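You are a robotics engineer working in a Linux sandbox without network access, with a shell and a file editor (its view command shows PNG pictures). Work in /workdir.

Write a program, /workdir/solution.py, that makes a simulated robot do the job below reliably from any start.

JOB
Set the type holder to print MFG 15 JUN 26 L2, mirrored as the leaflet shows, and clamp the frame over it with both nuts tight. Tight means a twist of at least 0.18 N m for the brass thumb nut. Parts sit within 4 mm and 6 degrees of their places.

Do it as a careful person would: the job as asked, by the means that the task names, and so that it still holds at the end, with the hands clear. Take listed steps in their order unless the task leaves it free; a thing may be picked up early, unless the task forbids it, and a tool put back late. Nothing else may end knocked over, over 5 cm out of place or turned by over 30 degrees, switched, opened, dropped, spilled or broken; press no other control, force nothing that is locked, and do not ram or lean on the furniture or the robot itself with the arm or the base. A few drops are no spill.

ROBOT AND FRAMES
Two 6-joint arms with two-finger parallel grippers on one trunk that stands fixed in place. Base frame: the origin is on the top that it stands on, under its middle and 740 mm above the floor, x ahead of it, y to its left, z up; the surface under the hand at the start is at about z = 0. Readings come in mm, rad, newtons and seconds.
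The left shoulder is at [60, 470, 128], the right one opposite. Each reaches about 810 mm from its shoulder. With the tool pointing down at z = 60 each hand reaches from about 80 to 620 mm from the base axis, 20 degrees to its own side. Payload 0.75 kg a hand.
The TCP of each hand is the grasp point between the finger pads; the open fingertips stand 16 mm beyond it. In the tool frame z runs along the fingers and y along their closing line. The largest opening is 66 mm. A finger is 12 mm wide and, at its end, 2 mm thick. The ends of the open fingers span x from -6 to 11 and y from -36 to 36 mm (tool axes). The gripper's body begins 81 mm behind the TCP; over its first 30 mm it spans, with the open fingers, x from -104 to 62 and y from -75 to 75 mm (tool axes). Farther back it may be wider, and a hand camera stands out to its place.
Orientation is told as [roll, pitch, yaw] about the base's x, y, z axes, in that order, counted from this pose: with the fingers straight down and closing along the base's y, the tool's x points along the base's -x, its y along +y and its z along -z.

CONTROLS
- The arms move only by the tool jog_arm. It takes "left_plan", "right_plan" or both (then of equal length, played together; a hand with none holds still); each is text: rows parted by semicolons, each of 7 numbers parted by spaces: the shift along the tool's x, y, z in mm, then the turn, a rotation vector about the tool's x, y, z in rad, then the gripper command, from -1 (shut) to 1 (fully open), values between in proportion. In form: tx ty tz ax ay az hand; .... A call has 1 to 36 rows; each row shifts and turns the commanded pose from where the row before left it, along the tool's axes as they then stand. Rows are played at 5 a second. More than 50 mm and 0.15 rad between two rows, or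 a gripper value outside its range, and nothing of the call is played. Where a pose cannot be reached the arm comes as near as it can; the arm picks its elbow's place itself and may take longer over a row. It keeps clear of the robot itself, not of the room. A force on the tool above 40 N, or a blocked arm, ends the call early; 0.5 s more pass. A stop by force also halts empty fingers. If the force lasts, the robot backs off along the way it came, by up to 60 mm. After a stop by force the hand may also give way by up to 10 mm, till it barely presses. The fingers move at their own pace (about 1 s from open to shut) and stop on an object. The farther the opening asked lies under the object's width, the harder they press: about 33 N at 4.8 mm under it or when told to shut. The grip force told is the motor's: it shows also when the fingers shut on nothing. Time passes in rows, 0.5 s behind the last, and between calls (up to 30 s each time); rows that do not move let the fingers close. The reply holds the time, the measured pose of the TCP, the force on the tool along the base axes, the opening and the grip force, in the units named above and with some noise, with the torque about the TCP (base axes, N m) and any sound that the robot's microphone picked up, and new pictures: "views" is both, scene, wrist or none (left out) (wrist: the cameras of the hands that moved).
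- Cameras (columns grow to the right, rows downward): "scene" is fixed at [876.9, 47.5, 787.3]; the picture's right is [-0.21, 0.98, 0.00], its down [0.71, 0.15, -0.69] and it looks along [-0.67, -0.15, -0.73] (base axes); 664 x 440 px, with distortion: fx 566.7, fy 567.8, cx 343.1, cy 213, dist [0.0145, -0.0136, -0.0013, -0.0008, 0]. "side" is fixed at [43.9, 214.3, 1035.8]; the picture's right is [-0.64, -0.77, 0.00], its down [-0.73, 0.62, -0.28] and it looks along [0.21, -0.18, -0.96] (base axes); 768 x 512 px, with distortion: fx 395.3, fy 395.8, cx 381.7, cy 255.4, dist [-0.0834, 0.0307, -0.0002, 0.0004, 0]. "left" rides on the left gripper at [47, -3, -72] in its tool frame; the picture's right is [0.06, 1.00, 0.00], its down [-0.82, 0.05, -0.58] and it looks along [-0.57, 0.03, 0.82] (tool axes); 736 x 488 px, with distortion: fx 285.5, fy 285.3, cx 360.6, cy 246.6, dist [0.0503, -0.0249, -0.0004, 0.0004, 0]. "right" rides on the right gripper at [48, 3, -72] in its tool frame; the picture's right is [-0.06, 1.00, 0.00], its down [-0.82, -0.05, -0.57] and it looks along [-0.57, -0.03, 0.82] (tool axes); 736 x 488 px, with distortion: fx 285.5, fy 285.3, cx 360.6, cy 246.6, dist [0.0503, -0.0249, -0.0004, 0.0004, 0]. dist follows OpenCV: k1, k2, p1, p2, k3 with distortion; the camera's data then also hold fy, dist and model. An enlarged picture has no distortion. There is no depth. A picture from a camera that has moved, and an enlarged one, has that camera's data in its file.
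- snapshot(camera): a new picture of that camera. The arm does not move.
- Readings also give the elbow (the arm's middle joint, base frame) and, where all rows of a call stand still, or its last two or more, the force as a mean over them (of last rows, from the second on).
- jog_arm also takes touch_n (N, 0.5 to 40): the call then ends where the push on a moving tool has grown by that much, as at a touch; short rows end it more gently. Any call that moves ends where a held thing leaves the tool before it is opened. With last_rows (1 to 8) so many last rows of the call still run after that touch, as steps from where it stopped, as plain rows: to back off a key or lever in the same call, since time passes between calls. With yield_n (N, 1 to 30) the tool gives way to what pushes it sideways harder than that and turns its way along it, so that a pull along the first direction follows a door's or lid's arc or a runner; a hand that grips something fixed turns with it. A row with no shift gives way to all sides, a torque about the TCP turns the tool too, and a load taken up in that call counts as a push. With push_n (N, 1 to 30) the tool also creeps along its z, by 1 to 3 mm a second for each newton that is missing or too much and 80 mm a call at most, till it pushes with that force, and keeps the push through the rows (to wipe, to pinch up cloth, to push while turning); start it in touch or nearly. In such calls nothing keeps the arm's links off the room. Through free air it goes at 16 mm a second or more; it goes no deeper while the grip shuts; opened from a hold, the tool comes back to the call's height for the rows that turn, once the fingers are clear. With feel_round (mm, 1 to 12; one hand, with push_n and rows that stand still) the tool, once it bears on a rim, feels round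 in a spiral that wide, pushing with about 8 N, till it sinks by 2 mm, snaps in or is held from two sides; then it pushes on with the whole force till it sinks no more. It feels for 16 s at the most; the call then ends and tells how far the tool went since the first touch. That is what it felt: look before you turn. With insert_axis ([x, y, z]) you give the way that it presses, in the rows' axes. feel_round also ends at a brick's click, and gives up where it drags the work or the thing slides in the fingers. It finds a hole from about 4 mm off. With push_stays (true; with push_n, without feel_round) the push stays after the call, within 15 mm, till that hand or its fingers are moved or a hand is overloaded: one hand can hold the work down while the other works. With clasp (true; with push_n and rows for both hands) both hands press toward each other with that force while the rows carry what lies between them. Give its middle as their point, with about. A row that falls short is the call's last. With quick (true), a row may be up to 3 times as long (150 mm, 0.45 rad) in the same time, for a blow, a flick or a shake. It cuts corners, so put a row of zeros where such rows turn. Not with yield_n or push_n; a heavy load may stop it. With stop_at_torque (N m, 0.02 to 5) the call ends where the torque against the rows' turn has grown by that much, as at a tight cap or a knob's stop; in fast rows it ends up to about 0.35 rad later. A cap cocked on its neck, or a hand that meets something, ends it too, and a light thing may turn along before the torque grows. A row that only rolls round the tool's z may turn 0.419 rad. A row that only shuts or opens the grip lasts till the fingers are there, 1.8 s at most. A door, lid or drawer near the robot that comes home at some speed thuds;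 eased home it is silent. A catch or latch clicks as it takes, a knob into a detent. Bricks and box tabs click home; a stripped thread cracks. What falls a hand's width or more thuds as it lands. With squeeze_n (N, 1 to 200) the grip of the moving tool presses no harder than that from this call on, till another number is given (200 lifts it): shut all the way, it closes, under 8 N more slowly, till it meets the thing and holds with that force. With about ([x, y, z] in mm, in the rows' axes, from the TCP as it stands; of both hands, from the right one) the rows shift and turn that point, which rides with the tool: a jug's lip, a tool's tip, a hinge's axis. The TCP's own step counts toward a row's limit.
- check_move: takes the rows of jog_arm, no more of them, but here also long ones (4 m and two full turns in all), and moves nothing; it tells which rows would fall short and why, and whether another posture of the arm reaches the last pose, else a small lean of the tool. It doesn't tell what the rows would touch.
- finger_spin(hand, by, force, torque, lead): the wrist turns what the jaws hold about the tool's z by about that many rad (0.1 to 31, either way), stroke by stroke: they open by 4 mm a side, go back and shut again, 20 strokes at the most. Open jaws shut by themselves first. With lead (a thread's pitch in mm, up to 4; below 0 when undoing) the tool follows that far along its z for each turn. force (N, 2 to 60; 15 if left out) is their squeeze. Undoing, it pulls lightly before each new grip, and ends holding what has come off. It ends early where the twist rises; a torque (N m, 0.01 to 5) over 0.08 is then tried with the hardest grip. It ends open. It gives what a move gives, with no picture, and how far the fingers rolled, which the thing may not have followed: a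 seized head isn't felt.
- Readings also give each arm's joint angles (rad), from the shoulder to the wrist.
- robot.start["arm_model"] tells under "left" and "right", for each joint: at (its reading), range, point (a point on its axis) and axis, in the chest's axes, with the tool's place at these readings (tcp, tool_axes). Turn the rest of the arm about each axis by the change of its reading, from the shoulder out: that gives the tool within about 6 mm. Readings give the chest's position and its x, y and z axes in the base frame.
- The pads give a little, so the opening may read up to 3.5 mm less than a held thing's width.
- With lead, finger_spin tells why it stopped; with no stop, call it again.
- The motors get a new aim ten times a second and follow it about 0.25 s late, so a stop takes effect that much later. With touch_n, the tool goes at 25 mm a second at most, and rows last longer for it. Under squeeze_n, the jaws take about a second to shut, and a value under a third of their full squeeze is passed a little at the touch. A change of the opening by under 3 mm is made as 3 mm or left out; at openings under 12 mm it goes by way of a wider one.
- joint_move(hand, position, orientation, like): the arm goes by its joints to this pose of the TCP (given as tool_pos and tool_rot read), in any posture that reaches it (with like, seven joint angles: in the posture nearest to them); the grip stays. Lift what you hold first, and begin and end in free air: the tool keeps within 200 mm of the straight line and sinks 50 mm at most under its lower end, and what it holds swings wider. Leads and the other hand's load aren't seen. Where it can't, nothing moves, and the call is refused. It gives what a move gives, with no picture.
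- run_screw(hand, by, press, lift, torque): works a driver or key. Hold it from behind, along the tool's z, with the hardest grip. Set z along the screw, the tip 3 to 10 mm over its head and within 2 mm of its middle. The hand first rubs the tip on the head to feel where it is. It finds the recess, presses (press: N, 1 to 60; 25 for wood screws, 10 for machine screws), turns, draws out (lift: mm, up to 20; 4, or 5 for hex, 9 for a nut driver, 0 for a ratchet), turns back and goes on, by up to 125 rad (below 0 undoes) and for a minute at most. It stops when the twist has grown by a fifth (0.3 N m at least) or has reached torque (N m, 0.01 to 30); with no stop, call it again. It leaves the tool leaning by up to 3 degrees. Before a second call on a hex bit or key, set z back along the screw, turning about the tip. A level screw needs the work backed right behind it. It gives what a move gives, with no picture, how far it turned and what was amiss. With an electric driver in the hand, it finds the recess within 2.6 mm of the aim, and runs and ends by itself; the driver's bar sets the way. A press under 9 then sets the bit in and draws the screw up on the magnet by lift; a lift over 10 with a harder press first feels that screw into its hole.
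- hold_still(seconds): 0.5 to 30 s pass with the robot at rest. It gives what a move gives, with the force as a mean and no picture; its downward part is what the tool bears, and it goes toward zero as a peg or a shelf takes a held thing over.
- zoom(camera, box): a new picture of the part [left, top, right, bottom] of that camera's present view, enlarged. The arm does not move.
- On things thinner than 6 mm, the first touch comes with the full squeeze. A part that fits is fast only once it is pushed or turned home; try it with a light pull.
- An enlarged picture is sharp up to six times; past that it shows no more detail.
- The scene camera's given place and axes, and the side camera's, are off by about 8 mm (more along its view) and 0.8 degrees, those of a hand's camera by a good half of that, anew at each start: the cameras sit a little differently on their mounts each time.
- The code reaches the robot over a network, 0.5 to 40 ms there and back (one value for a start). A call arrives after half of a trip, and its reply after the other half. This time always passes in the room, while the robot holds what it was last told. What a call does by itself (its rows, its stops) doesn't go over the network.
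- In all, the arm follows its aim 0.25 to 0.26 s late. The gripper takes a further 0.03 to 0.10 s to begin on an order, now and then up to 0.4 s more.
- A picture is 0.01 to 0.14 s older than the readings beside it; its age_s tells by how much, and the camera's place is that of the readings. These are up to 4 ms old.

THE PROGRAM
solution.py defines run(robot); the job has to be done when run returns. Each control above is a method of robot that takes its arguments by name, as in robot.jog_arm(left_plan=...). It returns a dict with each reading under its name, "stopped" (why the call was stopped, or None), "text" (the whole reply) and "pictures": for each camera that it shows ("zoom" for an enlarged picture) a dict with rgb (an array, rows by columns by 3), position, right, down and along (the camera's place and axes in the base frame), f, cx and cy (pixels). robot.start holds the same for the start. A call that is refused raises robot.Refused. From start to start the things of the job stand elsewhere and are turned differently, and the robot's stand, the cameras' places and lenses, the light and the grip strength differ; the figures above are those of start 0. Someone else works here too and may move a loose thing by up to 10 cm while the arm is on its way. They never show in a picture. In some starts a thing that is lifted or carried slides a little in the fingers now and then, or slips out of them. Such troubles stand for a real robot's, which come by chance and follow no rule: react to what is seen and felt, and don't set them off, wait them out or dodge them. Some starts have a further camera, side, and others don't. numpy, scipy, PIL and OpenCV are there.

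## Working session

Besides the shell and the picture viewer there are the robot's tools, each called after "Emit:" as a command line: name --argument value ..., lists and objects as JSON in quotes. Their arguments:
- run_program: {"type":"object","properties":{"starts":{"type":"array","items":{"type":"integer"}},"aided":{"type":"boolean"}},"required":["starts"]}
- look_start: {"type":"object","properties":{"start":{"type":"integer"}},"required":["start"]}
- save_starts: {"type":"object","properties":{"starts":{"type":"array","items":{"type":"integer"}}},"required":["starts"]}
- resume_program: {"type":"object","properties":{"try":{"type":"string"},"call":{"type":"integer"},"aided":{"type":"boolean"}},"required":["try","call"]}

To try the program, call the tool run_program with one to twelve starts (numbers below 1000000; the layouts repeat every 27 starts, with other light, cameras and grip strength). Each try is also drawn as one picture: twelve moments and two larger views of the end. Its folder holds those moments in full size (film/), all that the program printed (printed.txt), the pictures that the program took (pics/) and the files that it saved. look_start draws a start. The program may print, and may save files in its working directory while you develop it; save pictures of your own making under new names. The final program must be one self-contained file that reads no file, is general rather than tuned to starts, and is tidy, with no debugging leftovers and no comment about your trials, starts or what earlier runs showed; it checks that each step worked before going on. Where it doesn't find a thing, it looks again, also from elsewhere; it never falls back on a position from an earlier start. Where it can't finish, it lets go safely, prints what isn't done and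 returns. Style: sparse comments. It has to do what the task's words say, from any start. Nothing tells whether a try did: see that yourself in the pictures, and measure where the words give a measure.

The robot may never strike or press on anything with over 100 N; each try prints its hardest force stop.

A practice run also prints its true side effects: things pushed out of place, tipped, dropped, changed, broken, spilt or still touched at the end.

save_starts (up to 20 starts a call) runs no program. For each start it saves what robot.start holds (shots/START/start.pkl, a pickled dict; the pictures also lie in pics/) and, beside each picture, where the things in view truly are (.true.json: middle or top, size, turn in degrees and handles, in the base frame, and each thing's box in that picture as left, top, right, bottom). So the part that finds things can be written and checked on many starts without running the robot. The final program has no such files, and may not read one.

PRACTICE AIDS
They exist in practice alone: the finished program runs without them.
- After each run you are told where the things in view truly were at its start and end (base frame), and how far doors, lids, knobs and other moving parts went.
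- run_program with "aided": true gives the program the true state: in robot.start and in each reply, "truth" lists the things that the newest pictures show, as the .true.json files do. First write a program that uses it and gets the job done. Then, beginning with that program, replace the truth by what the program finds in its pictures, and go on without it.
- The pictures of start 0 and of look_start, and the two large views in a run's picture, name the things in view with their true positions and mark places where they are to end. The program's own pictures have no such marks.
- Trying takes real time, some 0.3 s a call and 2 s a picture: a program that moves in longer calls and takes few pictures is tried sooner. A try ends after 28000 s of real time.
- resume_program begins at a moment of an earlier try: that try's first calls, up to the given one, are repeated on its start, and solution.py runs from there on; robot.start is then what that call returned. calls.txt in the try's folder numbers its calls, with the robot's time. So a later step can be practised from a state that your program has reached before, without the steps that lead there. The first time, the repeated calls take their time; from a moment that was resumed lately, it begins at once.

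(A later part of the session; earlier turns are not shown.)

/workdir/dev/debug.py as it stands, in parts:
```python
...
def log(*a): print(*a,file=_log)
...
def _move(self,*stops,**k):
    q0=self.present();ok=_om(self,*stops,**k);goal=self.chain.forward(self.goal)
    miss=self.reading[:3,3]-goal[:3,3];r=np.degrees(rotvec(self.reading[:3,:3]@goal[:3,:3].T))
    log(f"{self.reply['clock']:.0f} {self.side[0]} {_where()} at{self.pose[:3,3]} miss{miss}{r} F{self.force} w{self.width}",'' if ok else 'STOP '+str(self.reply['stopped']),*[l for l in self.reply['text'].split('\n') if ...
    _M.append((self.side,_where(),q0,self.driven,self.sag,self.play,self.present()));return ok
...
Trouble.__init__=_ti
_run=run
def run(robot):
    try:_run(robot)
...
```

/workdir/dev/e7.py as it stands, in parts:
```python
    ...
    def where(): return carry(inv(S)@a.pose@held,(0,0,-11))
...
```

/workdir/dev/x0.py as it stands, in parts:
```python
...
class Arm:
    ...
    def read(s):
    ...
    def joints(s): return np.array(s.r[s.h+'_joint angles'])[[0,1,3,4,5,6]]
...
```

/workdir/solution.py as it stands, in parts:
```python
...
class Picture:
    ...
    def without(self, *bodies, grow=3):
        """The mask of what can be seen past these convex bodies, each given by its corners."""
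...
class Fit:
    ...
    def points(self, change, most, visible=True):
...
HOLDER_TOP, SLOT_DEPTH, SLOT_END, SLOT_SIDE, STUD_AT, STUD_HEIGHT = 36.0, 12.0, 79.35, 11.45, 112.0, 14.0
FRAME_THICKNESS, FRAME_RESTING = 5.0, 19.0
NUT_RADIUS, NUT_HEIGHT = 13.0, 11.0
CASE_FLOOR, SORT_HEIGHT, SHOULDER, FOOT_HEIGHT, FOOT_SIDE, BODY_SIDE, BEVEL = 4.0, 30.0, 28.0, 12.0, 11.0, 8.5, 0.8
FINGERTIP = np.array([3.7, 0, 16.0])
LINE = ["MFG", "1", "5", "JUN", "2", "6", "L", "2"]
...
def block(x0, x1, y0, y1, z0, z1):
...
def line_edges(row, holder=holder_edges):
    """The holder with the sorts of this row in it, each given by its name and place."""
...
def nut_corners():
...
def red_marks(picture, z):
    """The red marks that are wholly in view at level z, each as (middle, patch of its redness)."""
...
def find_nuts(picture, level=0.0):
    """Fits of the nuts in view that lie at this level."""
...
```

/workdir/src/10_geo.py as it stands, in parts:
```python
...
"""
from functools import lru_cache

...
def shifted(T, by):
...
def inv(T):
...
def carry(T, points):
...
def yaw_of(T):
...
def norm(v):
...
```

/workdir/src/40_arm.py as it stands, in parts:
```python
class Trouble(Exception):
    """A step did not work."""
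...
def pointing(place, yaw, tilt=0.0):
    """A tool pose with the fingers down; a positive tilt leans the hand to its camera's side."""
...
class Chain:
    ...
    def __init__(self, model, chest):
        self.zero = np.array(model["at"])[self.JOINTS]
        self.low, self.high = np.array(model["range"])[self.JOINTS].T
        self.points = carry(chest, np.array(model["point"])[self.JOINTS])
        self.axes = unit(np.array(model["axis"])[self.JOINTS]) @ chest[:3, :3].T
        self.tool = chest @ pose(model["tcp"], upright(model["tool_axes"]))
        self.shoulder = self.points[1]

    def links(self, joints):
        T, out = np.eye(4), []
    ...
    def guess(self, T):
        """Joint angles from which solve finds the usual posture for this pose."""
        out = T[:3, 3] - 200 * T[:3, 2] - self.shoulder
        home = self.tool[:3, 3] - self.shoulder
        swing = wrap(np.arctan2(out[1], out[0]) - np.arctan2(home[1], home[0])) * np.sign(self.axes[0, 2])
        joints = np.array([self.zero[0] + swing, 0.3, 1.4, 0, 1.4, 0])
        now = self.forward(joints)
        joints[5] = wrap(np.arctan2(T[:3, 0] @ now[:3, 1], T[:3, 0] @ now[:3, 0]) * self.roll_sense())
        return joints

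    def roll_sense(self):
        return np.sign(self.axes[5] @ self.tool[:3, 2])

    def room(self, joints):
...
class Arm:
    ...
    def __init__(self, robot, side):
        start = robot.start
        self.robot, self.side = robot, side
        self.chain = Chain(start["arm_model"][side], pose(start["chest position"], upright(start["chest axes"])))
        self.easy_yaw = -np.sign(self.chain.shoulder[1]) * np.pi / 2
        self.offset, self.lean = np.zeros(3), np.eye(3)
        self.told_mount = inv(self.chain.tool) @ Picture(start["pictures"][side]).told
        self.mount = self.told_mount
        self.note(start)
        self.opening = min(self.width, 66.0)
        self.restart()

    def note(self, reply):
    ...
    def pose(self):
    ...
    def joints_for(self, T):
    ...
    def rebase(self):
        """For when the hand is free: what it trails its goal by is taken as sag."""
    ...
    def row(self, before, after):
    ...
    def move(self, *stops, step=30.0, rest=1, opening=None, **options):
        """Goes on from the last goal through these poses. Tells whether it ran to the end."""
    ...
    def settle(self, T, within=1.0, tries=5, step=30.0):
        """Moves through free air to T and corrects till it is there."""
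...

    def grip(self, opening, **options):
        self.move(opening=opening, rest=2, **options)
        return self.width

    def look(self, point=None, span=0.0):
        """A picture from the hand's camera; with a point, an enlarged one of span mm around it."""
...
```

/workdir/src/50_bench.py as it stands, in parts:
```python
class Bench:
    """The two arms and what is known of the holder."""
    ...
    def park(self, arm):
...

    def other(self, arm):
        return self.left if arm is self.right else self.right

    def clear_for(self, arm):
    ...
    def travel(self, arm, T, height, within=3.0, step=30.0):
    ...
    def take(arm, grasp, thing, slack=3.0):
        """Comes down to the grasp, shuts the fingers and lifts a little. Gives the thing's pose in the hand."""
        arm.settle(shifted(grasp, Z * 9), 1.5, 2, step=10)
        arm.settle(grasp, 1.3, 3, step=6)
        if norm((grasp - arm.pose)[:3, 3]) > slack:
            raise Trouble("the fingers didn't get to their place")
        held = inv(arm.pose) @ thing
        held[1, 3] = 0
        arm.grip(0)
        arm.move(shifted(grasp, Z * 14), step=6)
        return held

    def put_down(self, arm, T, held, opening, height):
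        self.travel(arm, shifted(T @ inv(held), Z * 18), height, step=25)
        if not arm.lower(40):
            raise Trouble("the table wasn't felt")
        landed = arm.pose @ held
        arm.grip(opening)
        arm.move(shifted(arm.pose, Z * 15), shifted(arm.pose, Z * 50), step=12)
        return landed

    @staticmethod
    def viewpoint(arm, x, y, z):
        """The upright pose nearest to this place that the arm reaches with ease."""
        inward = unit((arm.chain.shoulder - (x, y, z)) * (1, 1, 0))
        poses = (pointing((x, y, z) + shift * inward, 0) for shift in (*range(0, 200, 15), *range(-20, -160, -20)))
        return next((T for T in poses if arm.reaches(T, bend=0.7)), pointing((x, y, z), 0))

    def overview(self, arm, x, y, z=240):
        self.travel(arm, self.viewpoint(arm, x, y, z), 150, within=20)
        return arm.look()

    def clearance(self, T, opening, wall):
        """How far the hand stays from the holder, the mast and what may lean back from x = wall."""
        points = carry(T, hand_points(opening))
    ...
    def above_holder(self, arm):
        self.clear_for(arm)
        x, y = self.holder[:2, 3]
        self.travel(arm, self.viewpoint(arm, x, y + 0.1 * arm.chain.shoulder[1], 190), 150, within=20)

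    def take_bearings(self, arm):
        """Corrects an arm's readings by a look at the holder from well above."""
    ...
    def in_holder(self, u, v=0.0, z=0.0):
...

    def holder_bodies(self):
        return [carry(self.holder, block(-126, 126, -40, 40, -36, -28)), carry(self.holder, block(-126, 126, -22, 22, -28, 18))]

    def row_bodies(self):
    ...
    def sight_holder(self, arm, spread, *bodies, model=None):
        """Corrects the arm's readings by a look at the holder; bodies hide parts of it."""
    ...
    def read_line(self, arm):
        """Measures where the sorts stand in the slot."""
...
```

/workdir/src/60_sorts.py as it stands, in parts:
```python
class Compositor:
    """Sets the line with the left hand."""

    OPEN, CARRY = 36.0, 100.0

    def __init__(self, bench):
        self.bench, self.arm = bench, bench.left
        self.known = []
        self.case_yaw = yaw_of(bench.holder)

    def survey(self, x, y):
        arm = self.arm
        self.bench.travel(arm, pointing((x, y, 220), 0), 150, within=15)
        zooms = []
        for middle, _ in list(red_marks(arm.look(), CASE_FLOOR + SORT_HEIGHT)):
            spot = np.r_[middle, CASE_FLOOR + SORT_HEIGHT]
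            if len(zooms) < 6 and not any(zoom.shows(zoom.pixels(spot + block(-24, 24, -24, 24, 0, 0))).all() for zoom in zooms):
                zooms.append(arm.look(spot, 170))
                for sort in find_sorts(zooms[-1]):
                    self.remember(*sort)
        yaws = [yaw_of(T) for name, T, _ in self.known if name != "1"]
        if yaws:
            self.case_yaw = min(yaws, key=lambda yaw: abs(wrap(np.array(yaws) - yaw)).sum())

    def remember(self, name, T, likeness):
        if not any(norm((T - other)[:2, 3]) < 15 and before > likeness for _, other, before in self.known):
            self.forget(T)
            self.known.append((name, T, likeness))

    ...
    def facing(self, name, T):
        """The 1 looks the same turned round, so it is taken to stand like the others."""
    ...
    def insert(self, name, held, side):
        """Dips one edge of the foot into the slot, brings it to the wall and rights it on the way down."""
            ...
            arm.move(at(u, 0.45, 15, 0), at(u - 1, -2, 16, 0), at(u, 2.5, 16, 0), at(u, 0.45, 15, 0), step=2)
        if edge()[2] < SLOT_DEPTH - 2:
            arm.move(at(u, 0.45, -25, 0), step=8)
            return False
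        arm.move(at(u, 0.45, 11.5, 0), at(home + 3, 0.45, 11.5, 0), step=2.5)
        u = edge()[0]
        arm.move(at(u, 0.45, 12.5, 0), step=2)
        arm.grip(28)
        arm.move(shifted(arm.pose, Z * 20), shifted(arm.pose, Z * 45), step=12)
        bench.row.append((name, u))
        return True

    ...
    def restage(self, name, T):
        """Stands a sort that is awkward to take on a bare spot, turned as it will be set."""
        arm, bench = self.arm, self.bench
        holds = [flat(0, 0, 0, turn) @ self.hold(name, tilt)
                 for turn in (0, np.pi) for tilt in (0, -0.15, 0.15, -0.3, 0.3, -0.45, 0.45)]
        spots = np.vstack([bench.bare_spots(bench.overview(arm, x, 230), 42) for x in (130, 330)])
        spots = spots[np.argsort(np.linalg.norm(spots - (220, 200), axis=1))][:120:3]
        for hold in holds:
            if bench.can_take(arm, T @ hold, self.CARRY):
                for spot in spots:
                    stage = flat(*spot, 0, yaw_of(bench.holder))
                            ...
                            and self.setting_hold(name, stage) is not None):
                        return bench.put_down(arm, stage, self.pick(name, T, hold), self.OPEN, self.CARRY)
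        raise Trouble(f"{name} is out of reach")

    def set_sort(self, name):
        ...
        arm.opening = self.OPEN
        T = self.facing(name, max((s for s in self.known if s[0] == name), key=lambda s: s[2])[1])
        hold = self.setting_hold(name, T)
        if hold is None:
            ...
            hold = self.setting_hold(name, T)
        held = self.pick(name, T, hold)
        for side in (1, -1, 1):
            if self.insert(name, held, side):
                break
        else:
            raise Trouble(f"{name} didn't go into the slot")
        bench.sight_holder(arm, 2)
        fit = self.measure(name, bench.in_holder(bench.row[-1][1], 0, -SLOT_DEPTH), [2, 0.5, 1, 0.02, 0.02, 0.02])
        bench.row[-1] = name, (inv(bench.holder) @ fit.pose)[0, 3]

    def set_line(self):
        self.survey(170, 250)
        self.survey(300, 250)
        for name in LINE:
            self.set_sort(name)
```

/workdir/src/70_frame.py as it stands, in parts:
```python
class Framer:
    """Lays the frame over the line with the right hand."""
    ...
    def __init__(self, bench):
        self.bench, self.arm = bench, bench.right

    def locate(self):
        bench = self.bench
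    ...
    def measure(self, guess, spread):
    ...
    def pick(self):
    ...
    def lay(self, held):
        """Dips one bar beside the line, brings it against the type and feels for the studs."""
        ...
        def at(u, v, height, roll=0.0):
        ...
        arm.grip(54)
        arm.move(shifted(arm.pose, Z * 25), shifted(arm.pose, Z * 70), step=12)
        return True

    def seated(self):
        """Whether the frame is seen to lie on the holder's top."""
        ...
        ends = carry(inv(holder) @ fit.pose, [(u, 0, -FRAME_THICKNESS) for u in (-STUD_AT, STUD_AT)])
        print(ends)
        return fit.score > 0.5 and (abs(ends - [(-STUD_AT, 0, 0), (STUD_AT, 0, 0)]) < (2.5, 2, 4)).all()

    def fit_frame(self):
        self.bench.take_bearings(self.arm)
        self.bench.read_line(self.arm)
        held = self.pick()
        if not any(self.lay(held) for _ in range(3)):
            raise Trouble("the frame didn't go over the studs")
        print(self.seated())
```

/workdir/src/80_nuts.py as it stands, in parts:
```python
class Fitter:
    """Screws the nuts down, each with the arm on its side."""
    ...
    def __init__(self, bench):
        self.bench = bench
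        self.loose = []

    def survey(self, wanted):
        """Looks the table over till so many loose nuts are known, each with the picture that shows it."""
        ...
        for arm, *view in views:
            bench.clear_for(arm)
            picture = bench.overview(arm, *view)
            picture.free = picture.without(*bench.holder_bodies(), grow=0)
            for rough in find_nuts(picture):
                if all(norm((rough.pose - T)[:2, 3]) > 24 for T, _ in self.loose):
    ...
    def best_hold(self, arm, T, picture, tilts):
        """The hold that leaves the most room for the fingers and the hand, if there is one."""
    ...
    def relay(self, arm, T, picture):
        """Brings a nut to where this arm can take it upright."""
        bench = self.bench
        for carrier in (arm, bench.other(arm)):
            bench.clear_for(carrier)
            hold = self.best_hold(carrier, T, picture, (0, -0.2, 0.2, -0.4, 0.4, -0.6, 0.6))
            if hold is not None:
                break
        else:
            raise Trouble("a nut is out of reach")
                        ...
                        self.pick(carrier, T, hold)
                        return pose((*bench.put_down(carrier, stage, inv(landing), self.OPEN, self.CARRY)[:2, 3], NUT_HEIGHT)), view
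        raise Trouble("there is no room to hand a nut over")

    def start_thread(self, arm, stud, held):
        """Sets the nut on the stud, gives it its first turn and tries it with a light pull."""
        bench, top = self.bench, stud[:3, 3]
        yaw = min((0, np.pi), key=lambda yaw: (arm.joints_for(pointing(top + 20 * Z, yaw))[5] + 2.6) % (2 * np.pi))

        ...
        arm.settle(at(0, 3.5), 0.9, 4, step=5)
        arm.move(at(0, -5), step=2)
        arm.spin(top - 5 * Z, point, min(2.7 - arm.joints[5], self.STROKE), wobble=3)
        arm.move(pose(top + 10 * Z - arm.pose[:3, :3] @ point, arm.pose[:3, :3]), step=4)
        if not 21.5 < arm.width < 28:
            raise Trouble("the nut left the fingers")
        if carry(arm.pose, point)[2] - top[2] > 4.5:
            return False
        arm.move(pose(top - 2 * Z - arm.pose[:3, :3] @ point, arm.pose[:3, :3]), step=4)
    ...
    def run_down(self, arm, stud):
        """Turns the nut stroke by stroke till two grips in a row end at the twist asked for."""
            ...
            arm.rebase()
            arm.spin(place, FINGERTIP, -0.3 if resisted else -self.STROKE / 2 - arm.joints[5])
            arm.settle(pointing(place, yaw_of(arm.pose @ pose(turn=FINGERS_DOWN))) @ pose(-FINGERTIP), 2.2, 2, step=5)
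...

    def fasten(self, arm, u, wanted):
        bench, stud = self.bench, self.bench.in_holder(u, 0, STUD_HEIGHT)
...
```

```bash
cd /workdir; python3 - <<'E'
import re
def sub(p,*pairs):
    s=open(p).read()
    for a,b in pairs:
        assert a in s,(p,a)
        s=s.replace(a,b)
    open(p,'w').write(s)
sub('src/40_arm.py',
('''        self.shoulder = self.points[1]
''','''        self.shoulder = self.points[1]
        self.roll_sense = np.sign(self.axes[5] @ self.tool[:3, 2])
'''),
('''self.roll_sense())
        return joints

    def roll_sense(self):
        return np.sign(self.axes[5] @ self.tool[:3, 2])
''','''self.roll_sense)
        return joints

    def wound(self, joints):
        """How far the wrist is turned clockwise from the middle of its range."""
        return joints[5] * self.roll_sense
'''),
('''        self.opening = min(self.width, 66.0)
''','''        self.opening = min(self.width, 66.0)
        self.taken = None
'''),
('''        self.move(opening=opening, rest=2, **options)
        return self.width
''','''        self.taken = None
        self.move(opening=opening, rest=2)
        return self.width

    def rise(self, by):
        self.rebase()
        self.move(shifted(self.pose, Z * by / 3), shifted(self.pose, Z * by), step=12)
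'''),
('def grip(self, opening, **options)','def grip(self, opening)'))
sub('src/50_bench.py',
('''        held[1, 3] = 0
        arm.grip(0)
''','''        held[1, 3], opening = 0, arm.opening
        arm.grip(0)
        arm.taken = grasp, opening
'''),
('''    def put_down(self, arm, T, held, opening, height):
        self.travel(arm, shifted(T @ inv(held), Z * 18), height, step=25)
''','''    def put_down(self, arm, grasp, opening, height):
        """Sets the load down with the hand at this pose. Gives the pose at which it let go."""
        self.travel(arm, shifted(grasp, Z * 18), height, step=25)
'''),
('''        landed = arm.pose @ held
        arm.grip(opening)
        arm.move(shifted(arm.pose, Z * 15), shifted(arm.pose, Z * 50), step=12)
        return landed
''','''        landed = arm.pose
        arm.grip(opening)
        arm.rise(50)
        return landed

    def free_hands(self):
        """Puts back what a hand still carries, lets go of anything else and lifts the hands."""
        for arm in (self.left, self.right):
            arm.grip(0) if False else None
            if arm.taken and arm.width > 5:
                self.put_down(arm, *arm.taken, 110)
            elif arm.opening == 0 and arm.width > 5:
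                arm.grip(min(arm.width + 14, 66))
            if arm.pose[2, 3] < 120:
                arm.rise(130 - arm.pose[2, 3])
            if arm.opening < 36:
                arm.grip(36)
'''.replace("            arm.grip(0) if False else None\n","")),
('''    def holder_bodies(self):
        return [carry(self.holder, block(-126, 126, -40, 40, -36, -28)), carry(self.holder, block(-126, 126, -22, 22, -28, 18))]
''','''    def look_past_holder(self, arm, *zoom):
        picture = arm.look(*zoom)
        picture.free = picture.without(carry(self.holder, block(-126, 126, -40, 40, -36, -28)),
                                       carry(self.holder, block(-126, 126, -22, 22, -28, 18)), grow=0)
        return picture
'''),
('''        self.travel(arm, self.viewpoint(arm, x, y, z), 150, within=20)
        return arm.look()
''','''        self.clear_for(arm)
        self.travel(arm, self.viewpoint(arm, x, y, z), 150, within=20)
        return self.look_past_holder(arm)
'''))
sub('src/60_sorts.py',
('''    OPEN, CARRY = 36.0, 100.0
''','''    OPEN, CARRY = 36.0, 100.0
    VIEWS = [(170, 250), (300, 250), (110, 300), (230, 350), (350, 140), (150, 110), (370, 340), (100, 190)]
'''),
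('''        self.case_yaw = yaw_of(bench.holder)
''','''        self.case_yaw = -np.pi / 2
'''),
('''        self.bench.travel(arm, pointing((x, y, 220), 0), 150, within=15)
        zooms = []
        for middle, _ in list(red_marks(arm.look(), CASE_FLOOR + SORT_HEIGHT)):''','''        zooms = []
        for middle, _ in list(red_marks(self.bench.overview(arm, x, y, 220), CASE_FLOOR + SORT_HEIGHT)):'''),
("zooms.append(arm.look(spot, 170))","zooms.append(self.bench.look_past_holder(arm, spot, 170))"),
('''    def remember(self''','''    def locate(self, name):
        """Where a sort of that name stands; it looks from more places till it has seen one."""
        least = 0 if any(sort[0] == name for sort in self.known) else 2
        for count, view in enumerate(self.VIEWS + [None]):
            seen = [sort for sort in self.known if sort[0] == name]
            if seen and count >= least:
                return self.facing(name, max(seen, key=lambda sort: sort[2])[1])
            if view:
                self.survey(*view)
        raise Trouble(f"{name} wasn't found")

    def remember(self'''),
('''                        return bench.put_down(arm, stage, self.pick(name, T, hold), self.OPEN, self.CARRY)
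''','''                        held = self.pick(name, T, hold)
                        return bench.put_down(arm, stage @ inv(held), self.OPEN, self.CARRY) @ held
'''),
('''        T = self.facing(name, max((s for s in self.known if s[0] == name), key=lambda s: s[2])[1])
''','''        T = self.locate(name)
'''),
('''        arm.move(shifted(arm.pose, Z * 20), shifted(arm.pose, Z * 45), step=12)
''','''        arm.rise(45)
'''),
('''        for side in (1, -1, 1):
            if self.insert(name, held, side):
                break
        else:
            raise Trouble(f"{name} didn't go into the slot")
        bench.sight_holder(arm, 2)
        fit = self.measure(name, bench.in_holder(bench.row[-1][1], 0, -SLOT_DEPTH), [2, 0.5, 1, 0.02, 0.02, 0.02])
        bench.row[-1] = name, (inv(bench.holder) @ fit.pose)[0, 3]

    def set_line(self):
        self.survey(170, 250)
        self.survey(300, 250)
        for name in LINE:
            self.set_sort(name)
''','''        if not any(self.insert(name, held, side) for side in (1, -1, 1)):
            raise Trouble(f"{name} didn't go into the slot")

    def check_set(self, name):
        """Looks whether the newest sort stands in the slot, and where."""
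        arm, bench = self.arm, self.bench
        bench.sight_holder(arm, 2)
        fit = self.measure(name, bench.in_holder(bench.row[-1][1], 0, -SLOT_DEPTH), [2, 0.5, 1, 0.02, 0.02, 0.02])
        bench.row.pop()
        if fit.score < 0.35:
            raise Trouble(f"{name} isn't seen in the slot")
        bench.row.append((name, (inv(bench.holder) @ fit.pose)[0, 3]))

    def step(self, index):
        if len(self.bench.row) == index:
            self.set_sort(LINE[index])
        self.check_set(LINE[index])
'''))
sub('src/70_frame.py',
('''        arm.move(shifted(arm.pose, Z * 25), shifted(arm.pose, Z * 70), step=12)
''','''        arm.rise(70)
'''),
("        print(ends)\n",""),
("        print(self.seated())\n",""),
('''        self.bench.take_bearings(self.arm)
        self.bench.read_line(self.arm)
        held = self.pick()
        if not any(self.lay(held) for _ in range(3)):
            raise Trouble("the frame didn't go over the studs")
''','''        if not self.laid:
            self.bench.take_bearings(self.arm)
            self.bench.read_line(self.arm)
            held = self.pick()
            self.laid = any(self.lay(held) for _ in range(3))
        if not (self.laid and self.seated()):
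            raise Trouble("the frame isn't down over the studs")
'''),
('''        self.bench, self.arm = bench, bench.right
''','''        self.bench, self.arm = bench, bench.right
        self.laid = False
'''))
sub('src/80_nuts.py',
('''            bench.clear_for(arm)
            picture = bench.overview(arm, *view)
            picture.free = picture.without(*bench.holder_bodies(), grow=0)
''','''            picture = bench.overview(arm, *view)
'''),
('''        for carrier in (arm, bench.other(arm)):
            bench.clear_for(carrier)
            hold = self.best_hold(carrier, T, picture, (0, -0.2, 0.2, -0.4, 0.4, -0.6, 0.6))
            if hold is not None:
                break
''','''        leans = (-0.2, 0.2, -0.4, 0.4, -0.6, 0.6)
        for carrier, tilts in ((bench.other(arm), [0]), (arm, leans), (bench.other(arm), leans)):
            bench.clear_for(carrier)
            hold = self.best_hold(carrier, T, picture, tilts)
            if hold is not None:
                break
'''),
('''                        return pose((*bench.put_down(carrier, stage, inv(landing), self.OPEN, self.CARRY)[:2, 3], NUT_HEIGHT)), view
''','''                        bench.put_down(carrier, stage @ landing, self.OPEN, self.CARRY)
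                        return stage, view
'''),
("(arm.joints_for(pointing(top + 20 * Z, yaw))[5] + 2.6) % (2 * np.pi)","(arm.chain.wound(arm.joints_for(pointing(top + 20 * Z, yaw))) + 2.6) % (2 * np.pi)"),
("min(2.7 - arm.joints[5], self.STROKE)","min(2.7 - arm.chain.wound(arm.joints), self.STROKE)"),
("-self.STROKE / 2 - arm.joints[5]","-self.STROKE / 2 - arm.chain.wound(arm.joints)"),
("        arm.move(at(0, -5), step=2)\n","        taken, arm.taken = arm.taken, None\n        arm.move(at(0, -5), step=2)\n"),
("top + 10 * Z - arm","top + 8 * Z - arm"),
('''top[2] > 4.5:
''','''top[2] > 3:
            arm.taken = taken
'''))
s=open('src/80_nuts.py').read()
s=s[:s.index("    def fasten(")]+'''    def nut_gap(self, arm, stud):
        """How far a nut on this stud is seen to stand above the frame; None if there is none."""
        bench, top = self.bench, stud[:3, 3]
        seat = shifted(stud, Z * (FRAME_THICKNESS + NUT_HEIGHT - STUD_HEIGHT))
        bench.clear_for(arm)
        bench.travel(arm, pointing(top + (-35, 0, 75), 0), 125, 8)
        bench.sight_holder(arm, 8, carry(seat, nut_corners()), model=line_edges(bench.row, framed_edges))
        picture = arm.look(top, 90)
        for fit in find_nuts(picture, seat[2, 3] - NUT_HEIGHT + 3):
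            ray = fit.pose[:3, 3] - picture.eye
            point = picture.eye + ray * ((top - picture.eye)[:2] @ ray[:2]) / (ray[:2] @ ray[:2])
            if norm((point - top)[:2]) < 5 and -6 < point[2] - seat[2, 3] < 14:
                return point[2] - seat[2, 3]
        return None

    def fetch(self, arm):
        bench = self.bench
        if not self.loose:
            self.survey(2 - len(self.fastened))
        self.loose.sort(key=lambda nut: nut[0][1, 3] * np.sign(arm.chain.shoulder[1]))
        T, picture = self.loose.pop()
        for _ in range(2):
            bench.clear_for(arm)
            hold = self.best_hold(arm, T, picture, [0])
            if hold is not None:
                return self.pick(arm, T, hold)
            T, picture = self.relay(arm, T, picture)
        raise Trouble("the nut is out of reach")

    def fasten(self, arm, u):
        stud = self.bench.in_holder(u, 0, STUD_HEIGHT)
        again, self.tried = self.tried == u, u
        if again:
            self.loose = []
        if again and self.nut_gap(arm, stud) is not None:
            arm.grip(self.OPEN)
            for height in (30, 12, -4):
                arm.settle(pointing(stud[:3, 3] + Z * height, 0) @ pose(-FINGERTIP), 2, 3, step=10)
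        else:
            held = self.fetch(arm)
            if not any(self.start_thread(arm, stud, held) for _ in range(4)):
                raise Trouble("the nut didn't take on its stud")
        self.run_down(arm, stud)
        arm.grip(38)
        arm.rise(60)
        gap = self.nut_gap(arm, stud)
        if gap is None or gap > 3:
            raise Trouble("the nut isn't down on the frame")
        self.fastened.append(u)
'''
s=s.replace("        self.loose = []\n\n    def survey","        self.loose, self.fastened, self.tried = [], [], None\n\n    def survey")
open('src/80_nuts.py','w').write(s)
open('src/90_run.py','w').write('''

def persist(bench, step, tries=5):
    """Repeats a step till it works. Gives what went wrong last if it never does."""
    problem = None
    for _ in range(tries):
        try:
            if problem:
                bench.free_hands()
            step()
            return None
        except Exception as error:
            problem = error
    return problem


def run(robot):
    bench = Bench(robot)
    compositor, framer, fitter = Compositor(bench), Framer(bench), Fitter(bench)
    steps = [("finding the holder", bench.prepare),
             *((f"setting {name}", partial(compositor.step, k)) for k, name in enumerate(LINE)),
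             ("laying the frame", framer.fit_frame),
             ("tightening the right nut", partial(fitter.fasten, bench.right, STUD_AT)),
             ("tightening the left nut", partial(fitter.fasten, bench.left, -STUD_AT))]
    for k, (_, step) in enumerate(steps):
        problem = persist(bench, step)
        if problem:
            print(f"Stopped: {problem}. Not done: {', '.join(name for name, _ in steps[k:])}.")
            break
    problem = persist(bench, bench.withdraw)
    if problem:
        print(f"The hands may not be clear: {problem}.")
''')
sub('src/10_geo.py',("import lru_cache","import lru_cache, partial"))
sub('src/50_bench.py',('''    def other(self''','''    def withdraw(self):
        self.free_hands()
        self.park(self.left)
        self.park(self.right)

    def other(self'''))
s=open('dev/debug.py').read()
s=s.replace("_run=run\n",'''import traceback
_op=persist
def persist(bench,step,tries=5):
    def wrapped():
        log('##',getattr(step,'func',step).__name__,getattr(step,'args',[''])[-1])
        try: step()
        except Exception as e:
            print(f"{bench.left.reply['clock']:.0f}/{bench.right.reply['clock']:.0f} {type(e).__name__ if not isinstance(e,Trouble) else ''} {e}")
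            log(traceback.format_exc() if not isinstance(e,Trouble) else '!!! '+str(e));raise
    r=_op(bench,wrapped,tries)
    pickle.dump((bench.holder,bench.row,[(a.offset,a.lean,a.mount) for a in(bench.left,bench.right)]),open(f'state{len(bench.row)}.pkl','wb'))
    return r
_og=Fitter.nut_gap
def _ng(s,*a):
    g=_og(s,*a);log('gap',g);return g
Fitter.nut_gap=_ng
_run=run
''')
s=s.replace("'' if ok else 'STOP '+str(self.reply['stopped'])","'' if ok else 'STOP '+str(self.reply['stopped'])[:110]+f\" M{self.reply[self.side+'_moment']}\"")
open('dev/debug.py','w').write(s)
E
python3 dev/build.py dev/debug.py; python3 -m pyflakes solution.py 2>/dev/null | head; python3 -c "import ast;ast.parse(open('solution.py').read())"
```

```text
(no output)
```

Emit:
run_program --starts '[1,5,6]'

```text
start 1: the program ran to its end; ended at 1063 s after 588 calls; force stops 0; side effects: none; picture: runs/026_start1/film.png
truly, at the start (base frame, mm): mfg type middle [209.0, 279.0, 19.0], turned -73.0 degrees; figure one type middle [119.0, 191.0, 19.0], turned -73.0 degrees; figure five type middle [190.0, 152.0, 19.0], turned -73.0 degrees; june type middle [138.0, 318.0, 19.0], turned -73.0 degrees; figure two type middle [85.0, 301.0, 19.0], turned -73.0 degrees; figure six type middle [243.0, 168.0, 19.0], turned -73.0 degrees; letter l type middle [155.0, 263.0, 19.0], turned -73.0 degrees; figure two type middle [226.0, 224.0, 19.0], turned -73.0 degrees; clamp frame middle [256.0, -345.0, 17.0], turned -90.0 degrees; brass thumb nut middle [144.0, -135.0, 6.0], turned 90.0 degrees; brass thumb nut middle [34.0, -262.0, 6.0], turned -89.0 degrees; leaflet middle [454.0, 56.0, 133.0], turned -85.0 degrees; figure three type middle [192.0, 334.0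, 19.0], turned -73.0 degrees; july type middle [172.0, 207.0, 19.0], turned -73.0 degrees; type case middle [164.0, 235.0, 6.0], turned -73.0 degrees; figure seven type middle [102.0, 246.0, 19.0], turned -73.0 degrees
truly, at the end (base frame, mm): mfg type middle [235.0, -111.0, 39.0], turned -90.0 degrees; figure one type middle [235.0, -86.0, 39.0], turned -90.0 degrees; figure five type middle [235.0, -72.0, 39.0], turned -90.0 degrees; june type middle [235.0, -47.0, 39.0], turned -90.0 degrees; figure two type middle [235.0, 20.0, 39.0], turned -90.0 degrees; figure six type middle [235.0, -8.0, 39.0], turned -90.0 degrees; letter l type middle [235.0, 6.0, 39.0], turned -90.0 degrees; figure two type middle [235.0, -22.0, 39.0], turned -90.0 degrees; clamp frame middle [235.0, -49.0, 39.0], turned -90.0 degrees; brass thumb nut middle [235.0, -162.0, 47.0], turned -51.0 degrees; brass thumb nut middle [235.0, 62.0, 47.0], turned -8.0 degrees; figure three type middle [192.0, 334.0, 19.0], turned -73.0 degrees; frame rest middle [256.0, -345.0, 7.0], turned -90.0 degrees; july type middle [172.0, 207.0, 19.0], turned -73.0 degrees; type case middle [164.0, 235.0, 6.0], turned -73.0 degrees; figure seven type middle [102.0, 246.0, 19.0], turned -73.0 degrees
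672/664  no loose nut was found
706/698  no loose nut was found
738/730  no loose nut was found

start 5: the program ran to its end; ended at 999 s after 630 calls; force stops 0; side effects: none; picture: runs/026_start5/film.png
truly, at the start (base frame, mm): mfg type middle [212.0, 273.0, 19.0], turned -60.0 degrees; figure one type middle [144.0, 167.0, 19.0], turned -60.0 degrees; figure five type middle [221.0, 145.0, 19.0], turned -60.0 degrees; june type middle [134.0, 295.0, 19.0], turned -60.0 degrees; figure two type middle [86.0, 267.0, 19.0], turned -60.0 degrees; figure six type middle [270.0, 173.0, 19.0], turned -60.0 degrees; letter l type middle [163.0, 245.0, 19.0], turned -60.0 degrees; figure two type middle [241.0, 223.0, 19.0], turned -60.0 degrees; clamp frame middle [402.0, -374.0, 17.0], turned -78.0 degrees; brass thumb nut middle [399.0, -24.0, 6.0], turned -3.0 degrees; brass thumb nut middle [167.0, -397.0, 6.0], turned 172.0 degrees; july type middle [192.0, 195.0, 19.0], turned -60.0 degrees; exp type middle [173.0, 117.0, 19.0], turned -60.0 degrees; type case middle [178.0, 220.0, 6.0], turned -60.0 degrees; figure seven type middle [115.0, 217.0, 19.0], turned -60.0 degrees; figure three type middle [183.0, 323.0, 19.0], turned -60.0 degrees
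truly, at the end (base frame, mm): mfg type middle [285.0, -111.0, 39.0], turned -90.0 degrees; figure one type middle [285.0, -86.0, 39.0], turned -90.0 degrees; figure five type middle [285.0, -72.0, 39.0], turned -90.0 degrees; june type middle [285.0, -47.0, 39.0], turned -90.0 degrees; figure two type middle [285.0, 21.0, 39.0], turned -90.0 degrees; figure six type middle [285.0, -8.0, 39.0], turned -90.0 degrees; letter l type middle [285.0, 7.0, 39.0], turned -90.0 degrees; figure two type middle [285.0, -22.0, 39.0], turned -90.0 degrees; clamp frame middle [284.0, -51.0, 39.0], turned -90.0 degrees; brass thumb nut middle [285.0, 62.0, 47.0], turned -174.0 degrees; brass thumb nut middle [285.0, -162.0, 47.0], turned -105.0 degrees; figure three type middle [183.0, 323.0, 19.0], turned -60.0 degrees; july type middle [192.0, 195.0, 19.0], turned -60.0 degrees; type case middle [178.0, 220.0, 6.0], turned -60.0 degrees; figure seven type middle [115.0, 217.0, 19.0], turned -60.0 degrees; frame rest middle [402.0, -374.0, 7.0], turned -78.0 degrees
21/3  MFG wasn't seen clearly
711/692  the fingers didn't get to their place

start 6: the program ran to its end; ended at 1003 s after 624 calls; force stops 0; side effects: none; picture: runs/026_start6/film.png
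truly, at the start (base frame, mm): mfg type middle [332.0, 339.0, 19.0], turned -107.0 degrees; figure one type middle [208.0, 317.0, 19.0], turned -107.0 degrees; figure five type middle [244.0, 245.0, 19.0], turned -107.0 degrees; june type middle [295.0, 411.0, 19.0], turned -107.0 degrees; figure two type middle [242.0, 428.0, 19.0], turned -107.0 degrees; figure six type middle [298.0, 228.0, 19.0], turned -107.0 degrees; letter l type middle [278.0, 356.0, 19.0], turned -107.0 degrees; figure two type middle [315.0, 284.0, 19.0], turned -107.0 degrees; clamp frame middle [334.0, -257.0, 17.0], turned -110.0 degrees; brass thumb nut middle [194.0, -76.0, 6.0], turned 152.0 degrees; brass thumb nut middle [152.0, -356.0, 6.0], turned 0.0 degrees; figure three type middle [349.0, 395.0, 19.0], turned -107.0 degrees; july type middle [261.0, 300.0, 19.0], turned -107.0 degrees; type case middle [270.0, 328.0, 6.0], turned -107.0 degrees; figure seven type middle [225.0, 372.0, 19.0], turned -107.0 degrees; leaflet middle [560.0, 23.0, 133.0], turned -83.0 degrees
truly, at the end (base frame, mm): mfg type middle [285.0, -61.0, 39.0], turned -90.0 degrees; figure one type middle [285.0, -36.0, 39.0], turned -90.0 degrees; figure five type middle [285.0, -22.0, 39.0], turned -90.0 degrees; june type middle [285.0, 3.0, 39.0], turned -90.0 degrees; figure two type middle [285.0, 28.0, 39.0], turned -90.0 degrees; figure six type middle [285.0, 42.0, 39.0], turned -90.0 degrees; letter l type middle [285.0, 56.0, 39.0], turned -90.0 degrees; figure two type middle [285.0, 70.0, 39.0], turned -90.0 degrees; clamp frame middle [285.0, 0.0, 39.0], turned -90.0 degrees; brass thumb nut middle [285.0, 112.0, 47.0], turned 175.0 degrees; brass thumb nut middle [285.0, -112.0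, 47.0], turned 91.0 degrees; july type middle [261.0, 300.0, 19.0], turned -107.0 degrees; figure seven type middle [225.0, 372.0, 19.0], turned -107.0 degrees; type case middle [270.0, 328.0, 6.0], turned -107.0 degrees; exp type middle [191.0, 261.0, 19.0], turned -107.0 degrees; figure three type middle [349.0, 395.0, 19.0], turned -107.0 degrees
326/400  the nut isn't in the fingers
687/669  the left arm was stopped on its way
747/741  the nut wasn't seen clearly
```

```bash
cd /workdir; for r in 026_start5 026_start6; do echo == $r; grep -n -B7 -A3 '^!!!' runs/$r/log.txt | sed -e 's/np.float64//g' | cut -c1-230; done; grep gap runs/026_*/log.txt | grep -v fit | grep ':gap'
```

```text
== 026_start5
12-## step 0
13-14 l travel<overview at[169.7 250.9 220.3] miss[-0.3  0.9  0.3][-0.8 -0.2  0.5] F[ 1.7 -5.9  3.1] w36.0 
14-16 l travel<overview at[299.  249.9 219.4] miss[-1.  -0.1 -0.6][-0.3  0.2 -0.2] F[-6.1  4.3 -3.5] w36.0 
15-20 l travel<pick at[212.4 275.7  98.1] miss[ 1.2 -1.1  0.9][-0.   0.1 -0.2] F[ 1.1 -0.8  4. ] w36.0 
16-21 l settle<pick at[212.2 276.7  60. ] miss[ 0.1 -1.5  0.8][-0.   0.1 -0.2] F[-0.7 -1.3  4.6] w36.0 
17-   fit14 pick<set_sort s0.12 n56 d[ 2.7 -2.  -1.6][ 0.1  1.4 -0.4] e[1.  0.1 0.9] H:[-320.1  -74.4  -33.6] [-0.2  1.4 29.8]
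18-!! MFG wasn't seen clearly
19:!!! MFG wasn't seen clearly
20-24 l rise<free_hands at[212.4 279.  128.8] miss[ 0.6  1.1 -1.2][ 0.1 -0.4  0.4] F[ 0.7 -0.4 -5.6] w36.0 
21-## step 0
22-27 l travel<overview at[168.7 248.8 220.2] miss[-1.3 -1.2  0.2][ 0.1 -0.5  0.1] F[-1.9  4.5 -4.1] w36.0 
--
444-   fit120 pick<relay s0.64 n63 d[-0.1 -1.4 -0.3][-0.1  0.   0. ] e[0.1 0.1 0.4] H:[-26.6 114.  -30.3] [-0.1 -0.1 90.2]
445-707 l settle<take at[392.4 -22.1  22.8] miss[-1.9 -2.6  1.6][-0.3  0.1  0.1] F[ 0.9 -1.3  3.6] w43.9 
446-708 l settle<take at[395.1 -18.9  19.5] miss[ 0.8  0.6 -1.7][-0.  -0.1  0.2] F[-1.5  1.5  2.4] w43.9 
447-709 l settle<take at[394.9 -18.7  15. ] miss[0.6 0.8 2.8][0.2 0.  0. ] F[ 4.6 -7.3 10.6] w44.6 
448-710 l settle<take at[394.9 -18.7  15.1] miss[0.6 0.8 2.9][ 0. -0.  0.] F[ 2.9 -6.2 13. ] w44.6 
449-711 l settle<take at[394.9 -18.7  15.1] miss[0.6 0.8 2.9][-0.1 -0.1  0. ] F[ 1.3 -4.  14.6] w44.6 
450-!! the fingers didn't get to their place
451:!!! the fingers didn't get to their place
452-714 l rise<free_hands at[396.2 -20.9 120.4] miss[ 1.3 -2.2 -9.6][ 0.1  0.3 -0.1] F[-11.4  16.6  -3.4] w43.9 
453-## fasten -112.0
454-721 l travel<nut_gap at[249.7  65.2 126.4] miss[-1.9  0.5  1.4][-0.2 -0.3 -0.1] F[  6.  -10.9   0.5] w43.9 
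== 026_start6
335-394 r settle<take at[ 156.5 -347.6   28. ] miss[0.3 0.  1.8][-0.   0.1 -0.1] F[-1.   1.   3.5] w44.3 
336-395 r settle<take at[ 155.1 -347.3   25.7] miss[-1.1  0.3 -0.5][ 0.2 -0.1  0.4] F[3.9 1.1 1. ] w44.3 
337-396 r settle<take at[ 157.3 -347.1   18.1] miss[1.1 0.5 0.9][-0. -0.  0.] F[-1.4  2.   4.3] w44.3 
338-397 r settle<take at[ 156.  -348.4   16.6] miss[-0.2 -0.8 -0.6][-0.1  0.   0. ] F[1.7 0.5 4.5] w44.3 
339-399 r take<pick at[ 155.5 -348.4   16.6] miss[-0.7 -0.8 -0.6][-0.2  0.1 -0. ] F[ 1.3 -0.3  1.4] w24.7 
340-400 r take<pick at[ 155.8 -348.6   30.6] miss[-0.  0. -0.][0. 0. 0.] F[ 0.5 -1.1  0.1] w0.0 STOP stopped in row 4 (right hand): the held thing left the tool; the commanded pose is now the measured one M[-0.03, 0.14, 0.08] stop
341-!! the nut isn't in the fingers
342:!!! the nut isn't in the fingers
343-402 l free_hands<persist at[247.2 330.2 243.3] miss[-2.8  0.2  3.3][-0.8 -0.4 -0. ] F[-1.6  0.9  0.1] w35.8 
344-405 r rise<free_hands at[ 154.3 -349.3  127.9] miss[-1.5 -0.7 -2.1][0.  0.3 0.2] F[ 0.4 -0.1 -4.4] w0.0 
345-406 r free_hands<persist at[ 154.4 -349.5  128.7] miss[-1.4 -0.9 -1.3][ 0.1  0.  -0.1] F[ 0.1  0.5 -2.7] w36.0 
--
463-682 l settle<take at[195.4 -72.7  16.1] miss[-1.4  0.  -1.4][ 0.3  0.1 -0.1] F[ 2.2 -8.1 -1.9] w43.9 
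464-683 l settle<take at[198.3 -72.2  16.3] miss[ 1.5  0.5 -1.2][ 0.  -0.1  0.2] F[  3.2 -13.1  -2.5] w43.9 
465-684 l take<pick at[198.9 -72.1  16.9] miss[ 2.1  0.6 -0.6][-0.2 -0.3  0.1] F[  3.5 -17.9   0.1] w23.9 
466-685 l take<pick at[199.1 -71.5  29.2] miss[ 2.3  1.2 -2.3][ 0.4 -0.3  0.2] F[ 0.2 -0.3 -5.1] w23.9 
467-   fit133 check_held<pick s0.82 n54 d[-2.   1.  -1.3][ 0.5 -0.8  0. ] e[0.2 0.1 0.3] H:[ 72.1 -90.7 -14.5] [ 1.5 -0.1 89.5]
468-687 l travel<start_thread at[198.8 -71.1 109.5] miss[ 0. -0.  0.][ 0. -0.  0.] F[ 1.9 -9.5  3.7] w0.0 STOP stopped in row 7 (left hand): the held thing left the tool; the commanded pose is now the measured one M[0.06, 0.03, 0.
469-!! the left arm was stopped on its way
470:!!! the left arm was stopped on its way
471-689 l rise<free_hands at[198.7 -69.1 125. ] miss[-0.1  2.  -5. ][ 0.7 -0.  -0.1] F[-5.  19.6 -4.8] w0.0 
472-691 l free_hands<persist at[198.6 -68.1 125.1] miss[-0.2  3.  -4.9][ 0.9  0.  -0. ] F[-2.3  8.  -2.4] w36.0 
473-## fasten -112.0
--
505-737 r rise<put_down at[166.4   5.7  63.5] miss[-0.8 -0.4 -4.6][-0.7  0.3  0.1] F[ 0.9  1.  -5. ] w43.6 
506-741 r travel<park at[ 250.8 -340.3  239. ] miss[ 0.8 -0.3 -1. ][ 1.1 -0.4 -0.3] F[4.6 3.7 3.3] w43.6 
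507-745 l travel<pick at[167.4  -5.6  88.6] miss[-2.6 -1.9  0.1][ 0.1 -0.5 -0.1] F[ 1.  -1.5  3.1] w43.9 
508-   fit143 find_nuts<pick s0.77 n54 d[-1.2 -1.  -1.6][ 0.  0. -0.] e[0.1 0.3 0.9] H:[  -2.5 -121.9  -26.6] [-0.   0.  89.5]
509-747 l settle<pick at[168.1  -0.9  40.2] miss[ 0.8 -1.6 -0.7][ 0.2  0.  -0.2] F[ 0.3 -2.4  2.8] w43.9 
510-   fit144 pick<fetch s0.00 n0 d[-0.1 -0.1  0. ][-0.  0.  0.] e[1.4 2.8 3. ] H:[  -2.5 -122.   -26.6] [-0.   0.  89.5]
511-!! the nut wasn't seen clearly
512:!!! the nut wasn't seen clearly
513-750 l rise<free_hands at[166.8   1.4 126.7] miss[-0.7  0.6 -3.3][ 0.2  0.2 -0. ] F[-0.1  2.4 -5.1] w43.9 
514-## fasten -112.0
515-753 l travel<nut_gap at[253.9 112.7 126.4] miss[ 0.7 -2.3  1.4][-0.2 -0.2 -0.3] F[  5.1 -10.3   0.8] w43.9 
runs/026_start1/log.txt:gap 1.461089145435892
runs/026_start1/log.txt:gap None
runs/026_start1/log.txt:gap None
runs/026_start1/log.txt:gap None
runs/026_start1/log.txt:gap 0.06794452431770992
runs/026_start5/log.txt:gap 1.208746851557585
runs/026_start5/log.txt:gap None
runs/026_start5/log.txt:gap 2.1497312946216383
runs/026_start6/log.txt:gap None
runs/026_start6/log.txt:gap 1.613823531323078
runs/026_start6/log.txt:gap None
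runs/026_start6/log.txt:gap None
runs/026_start6/log.txt:gap 1.1705125225860797
```

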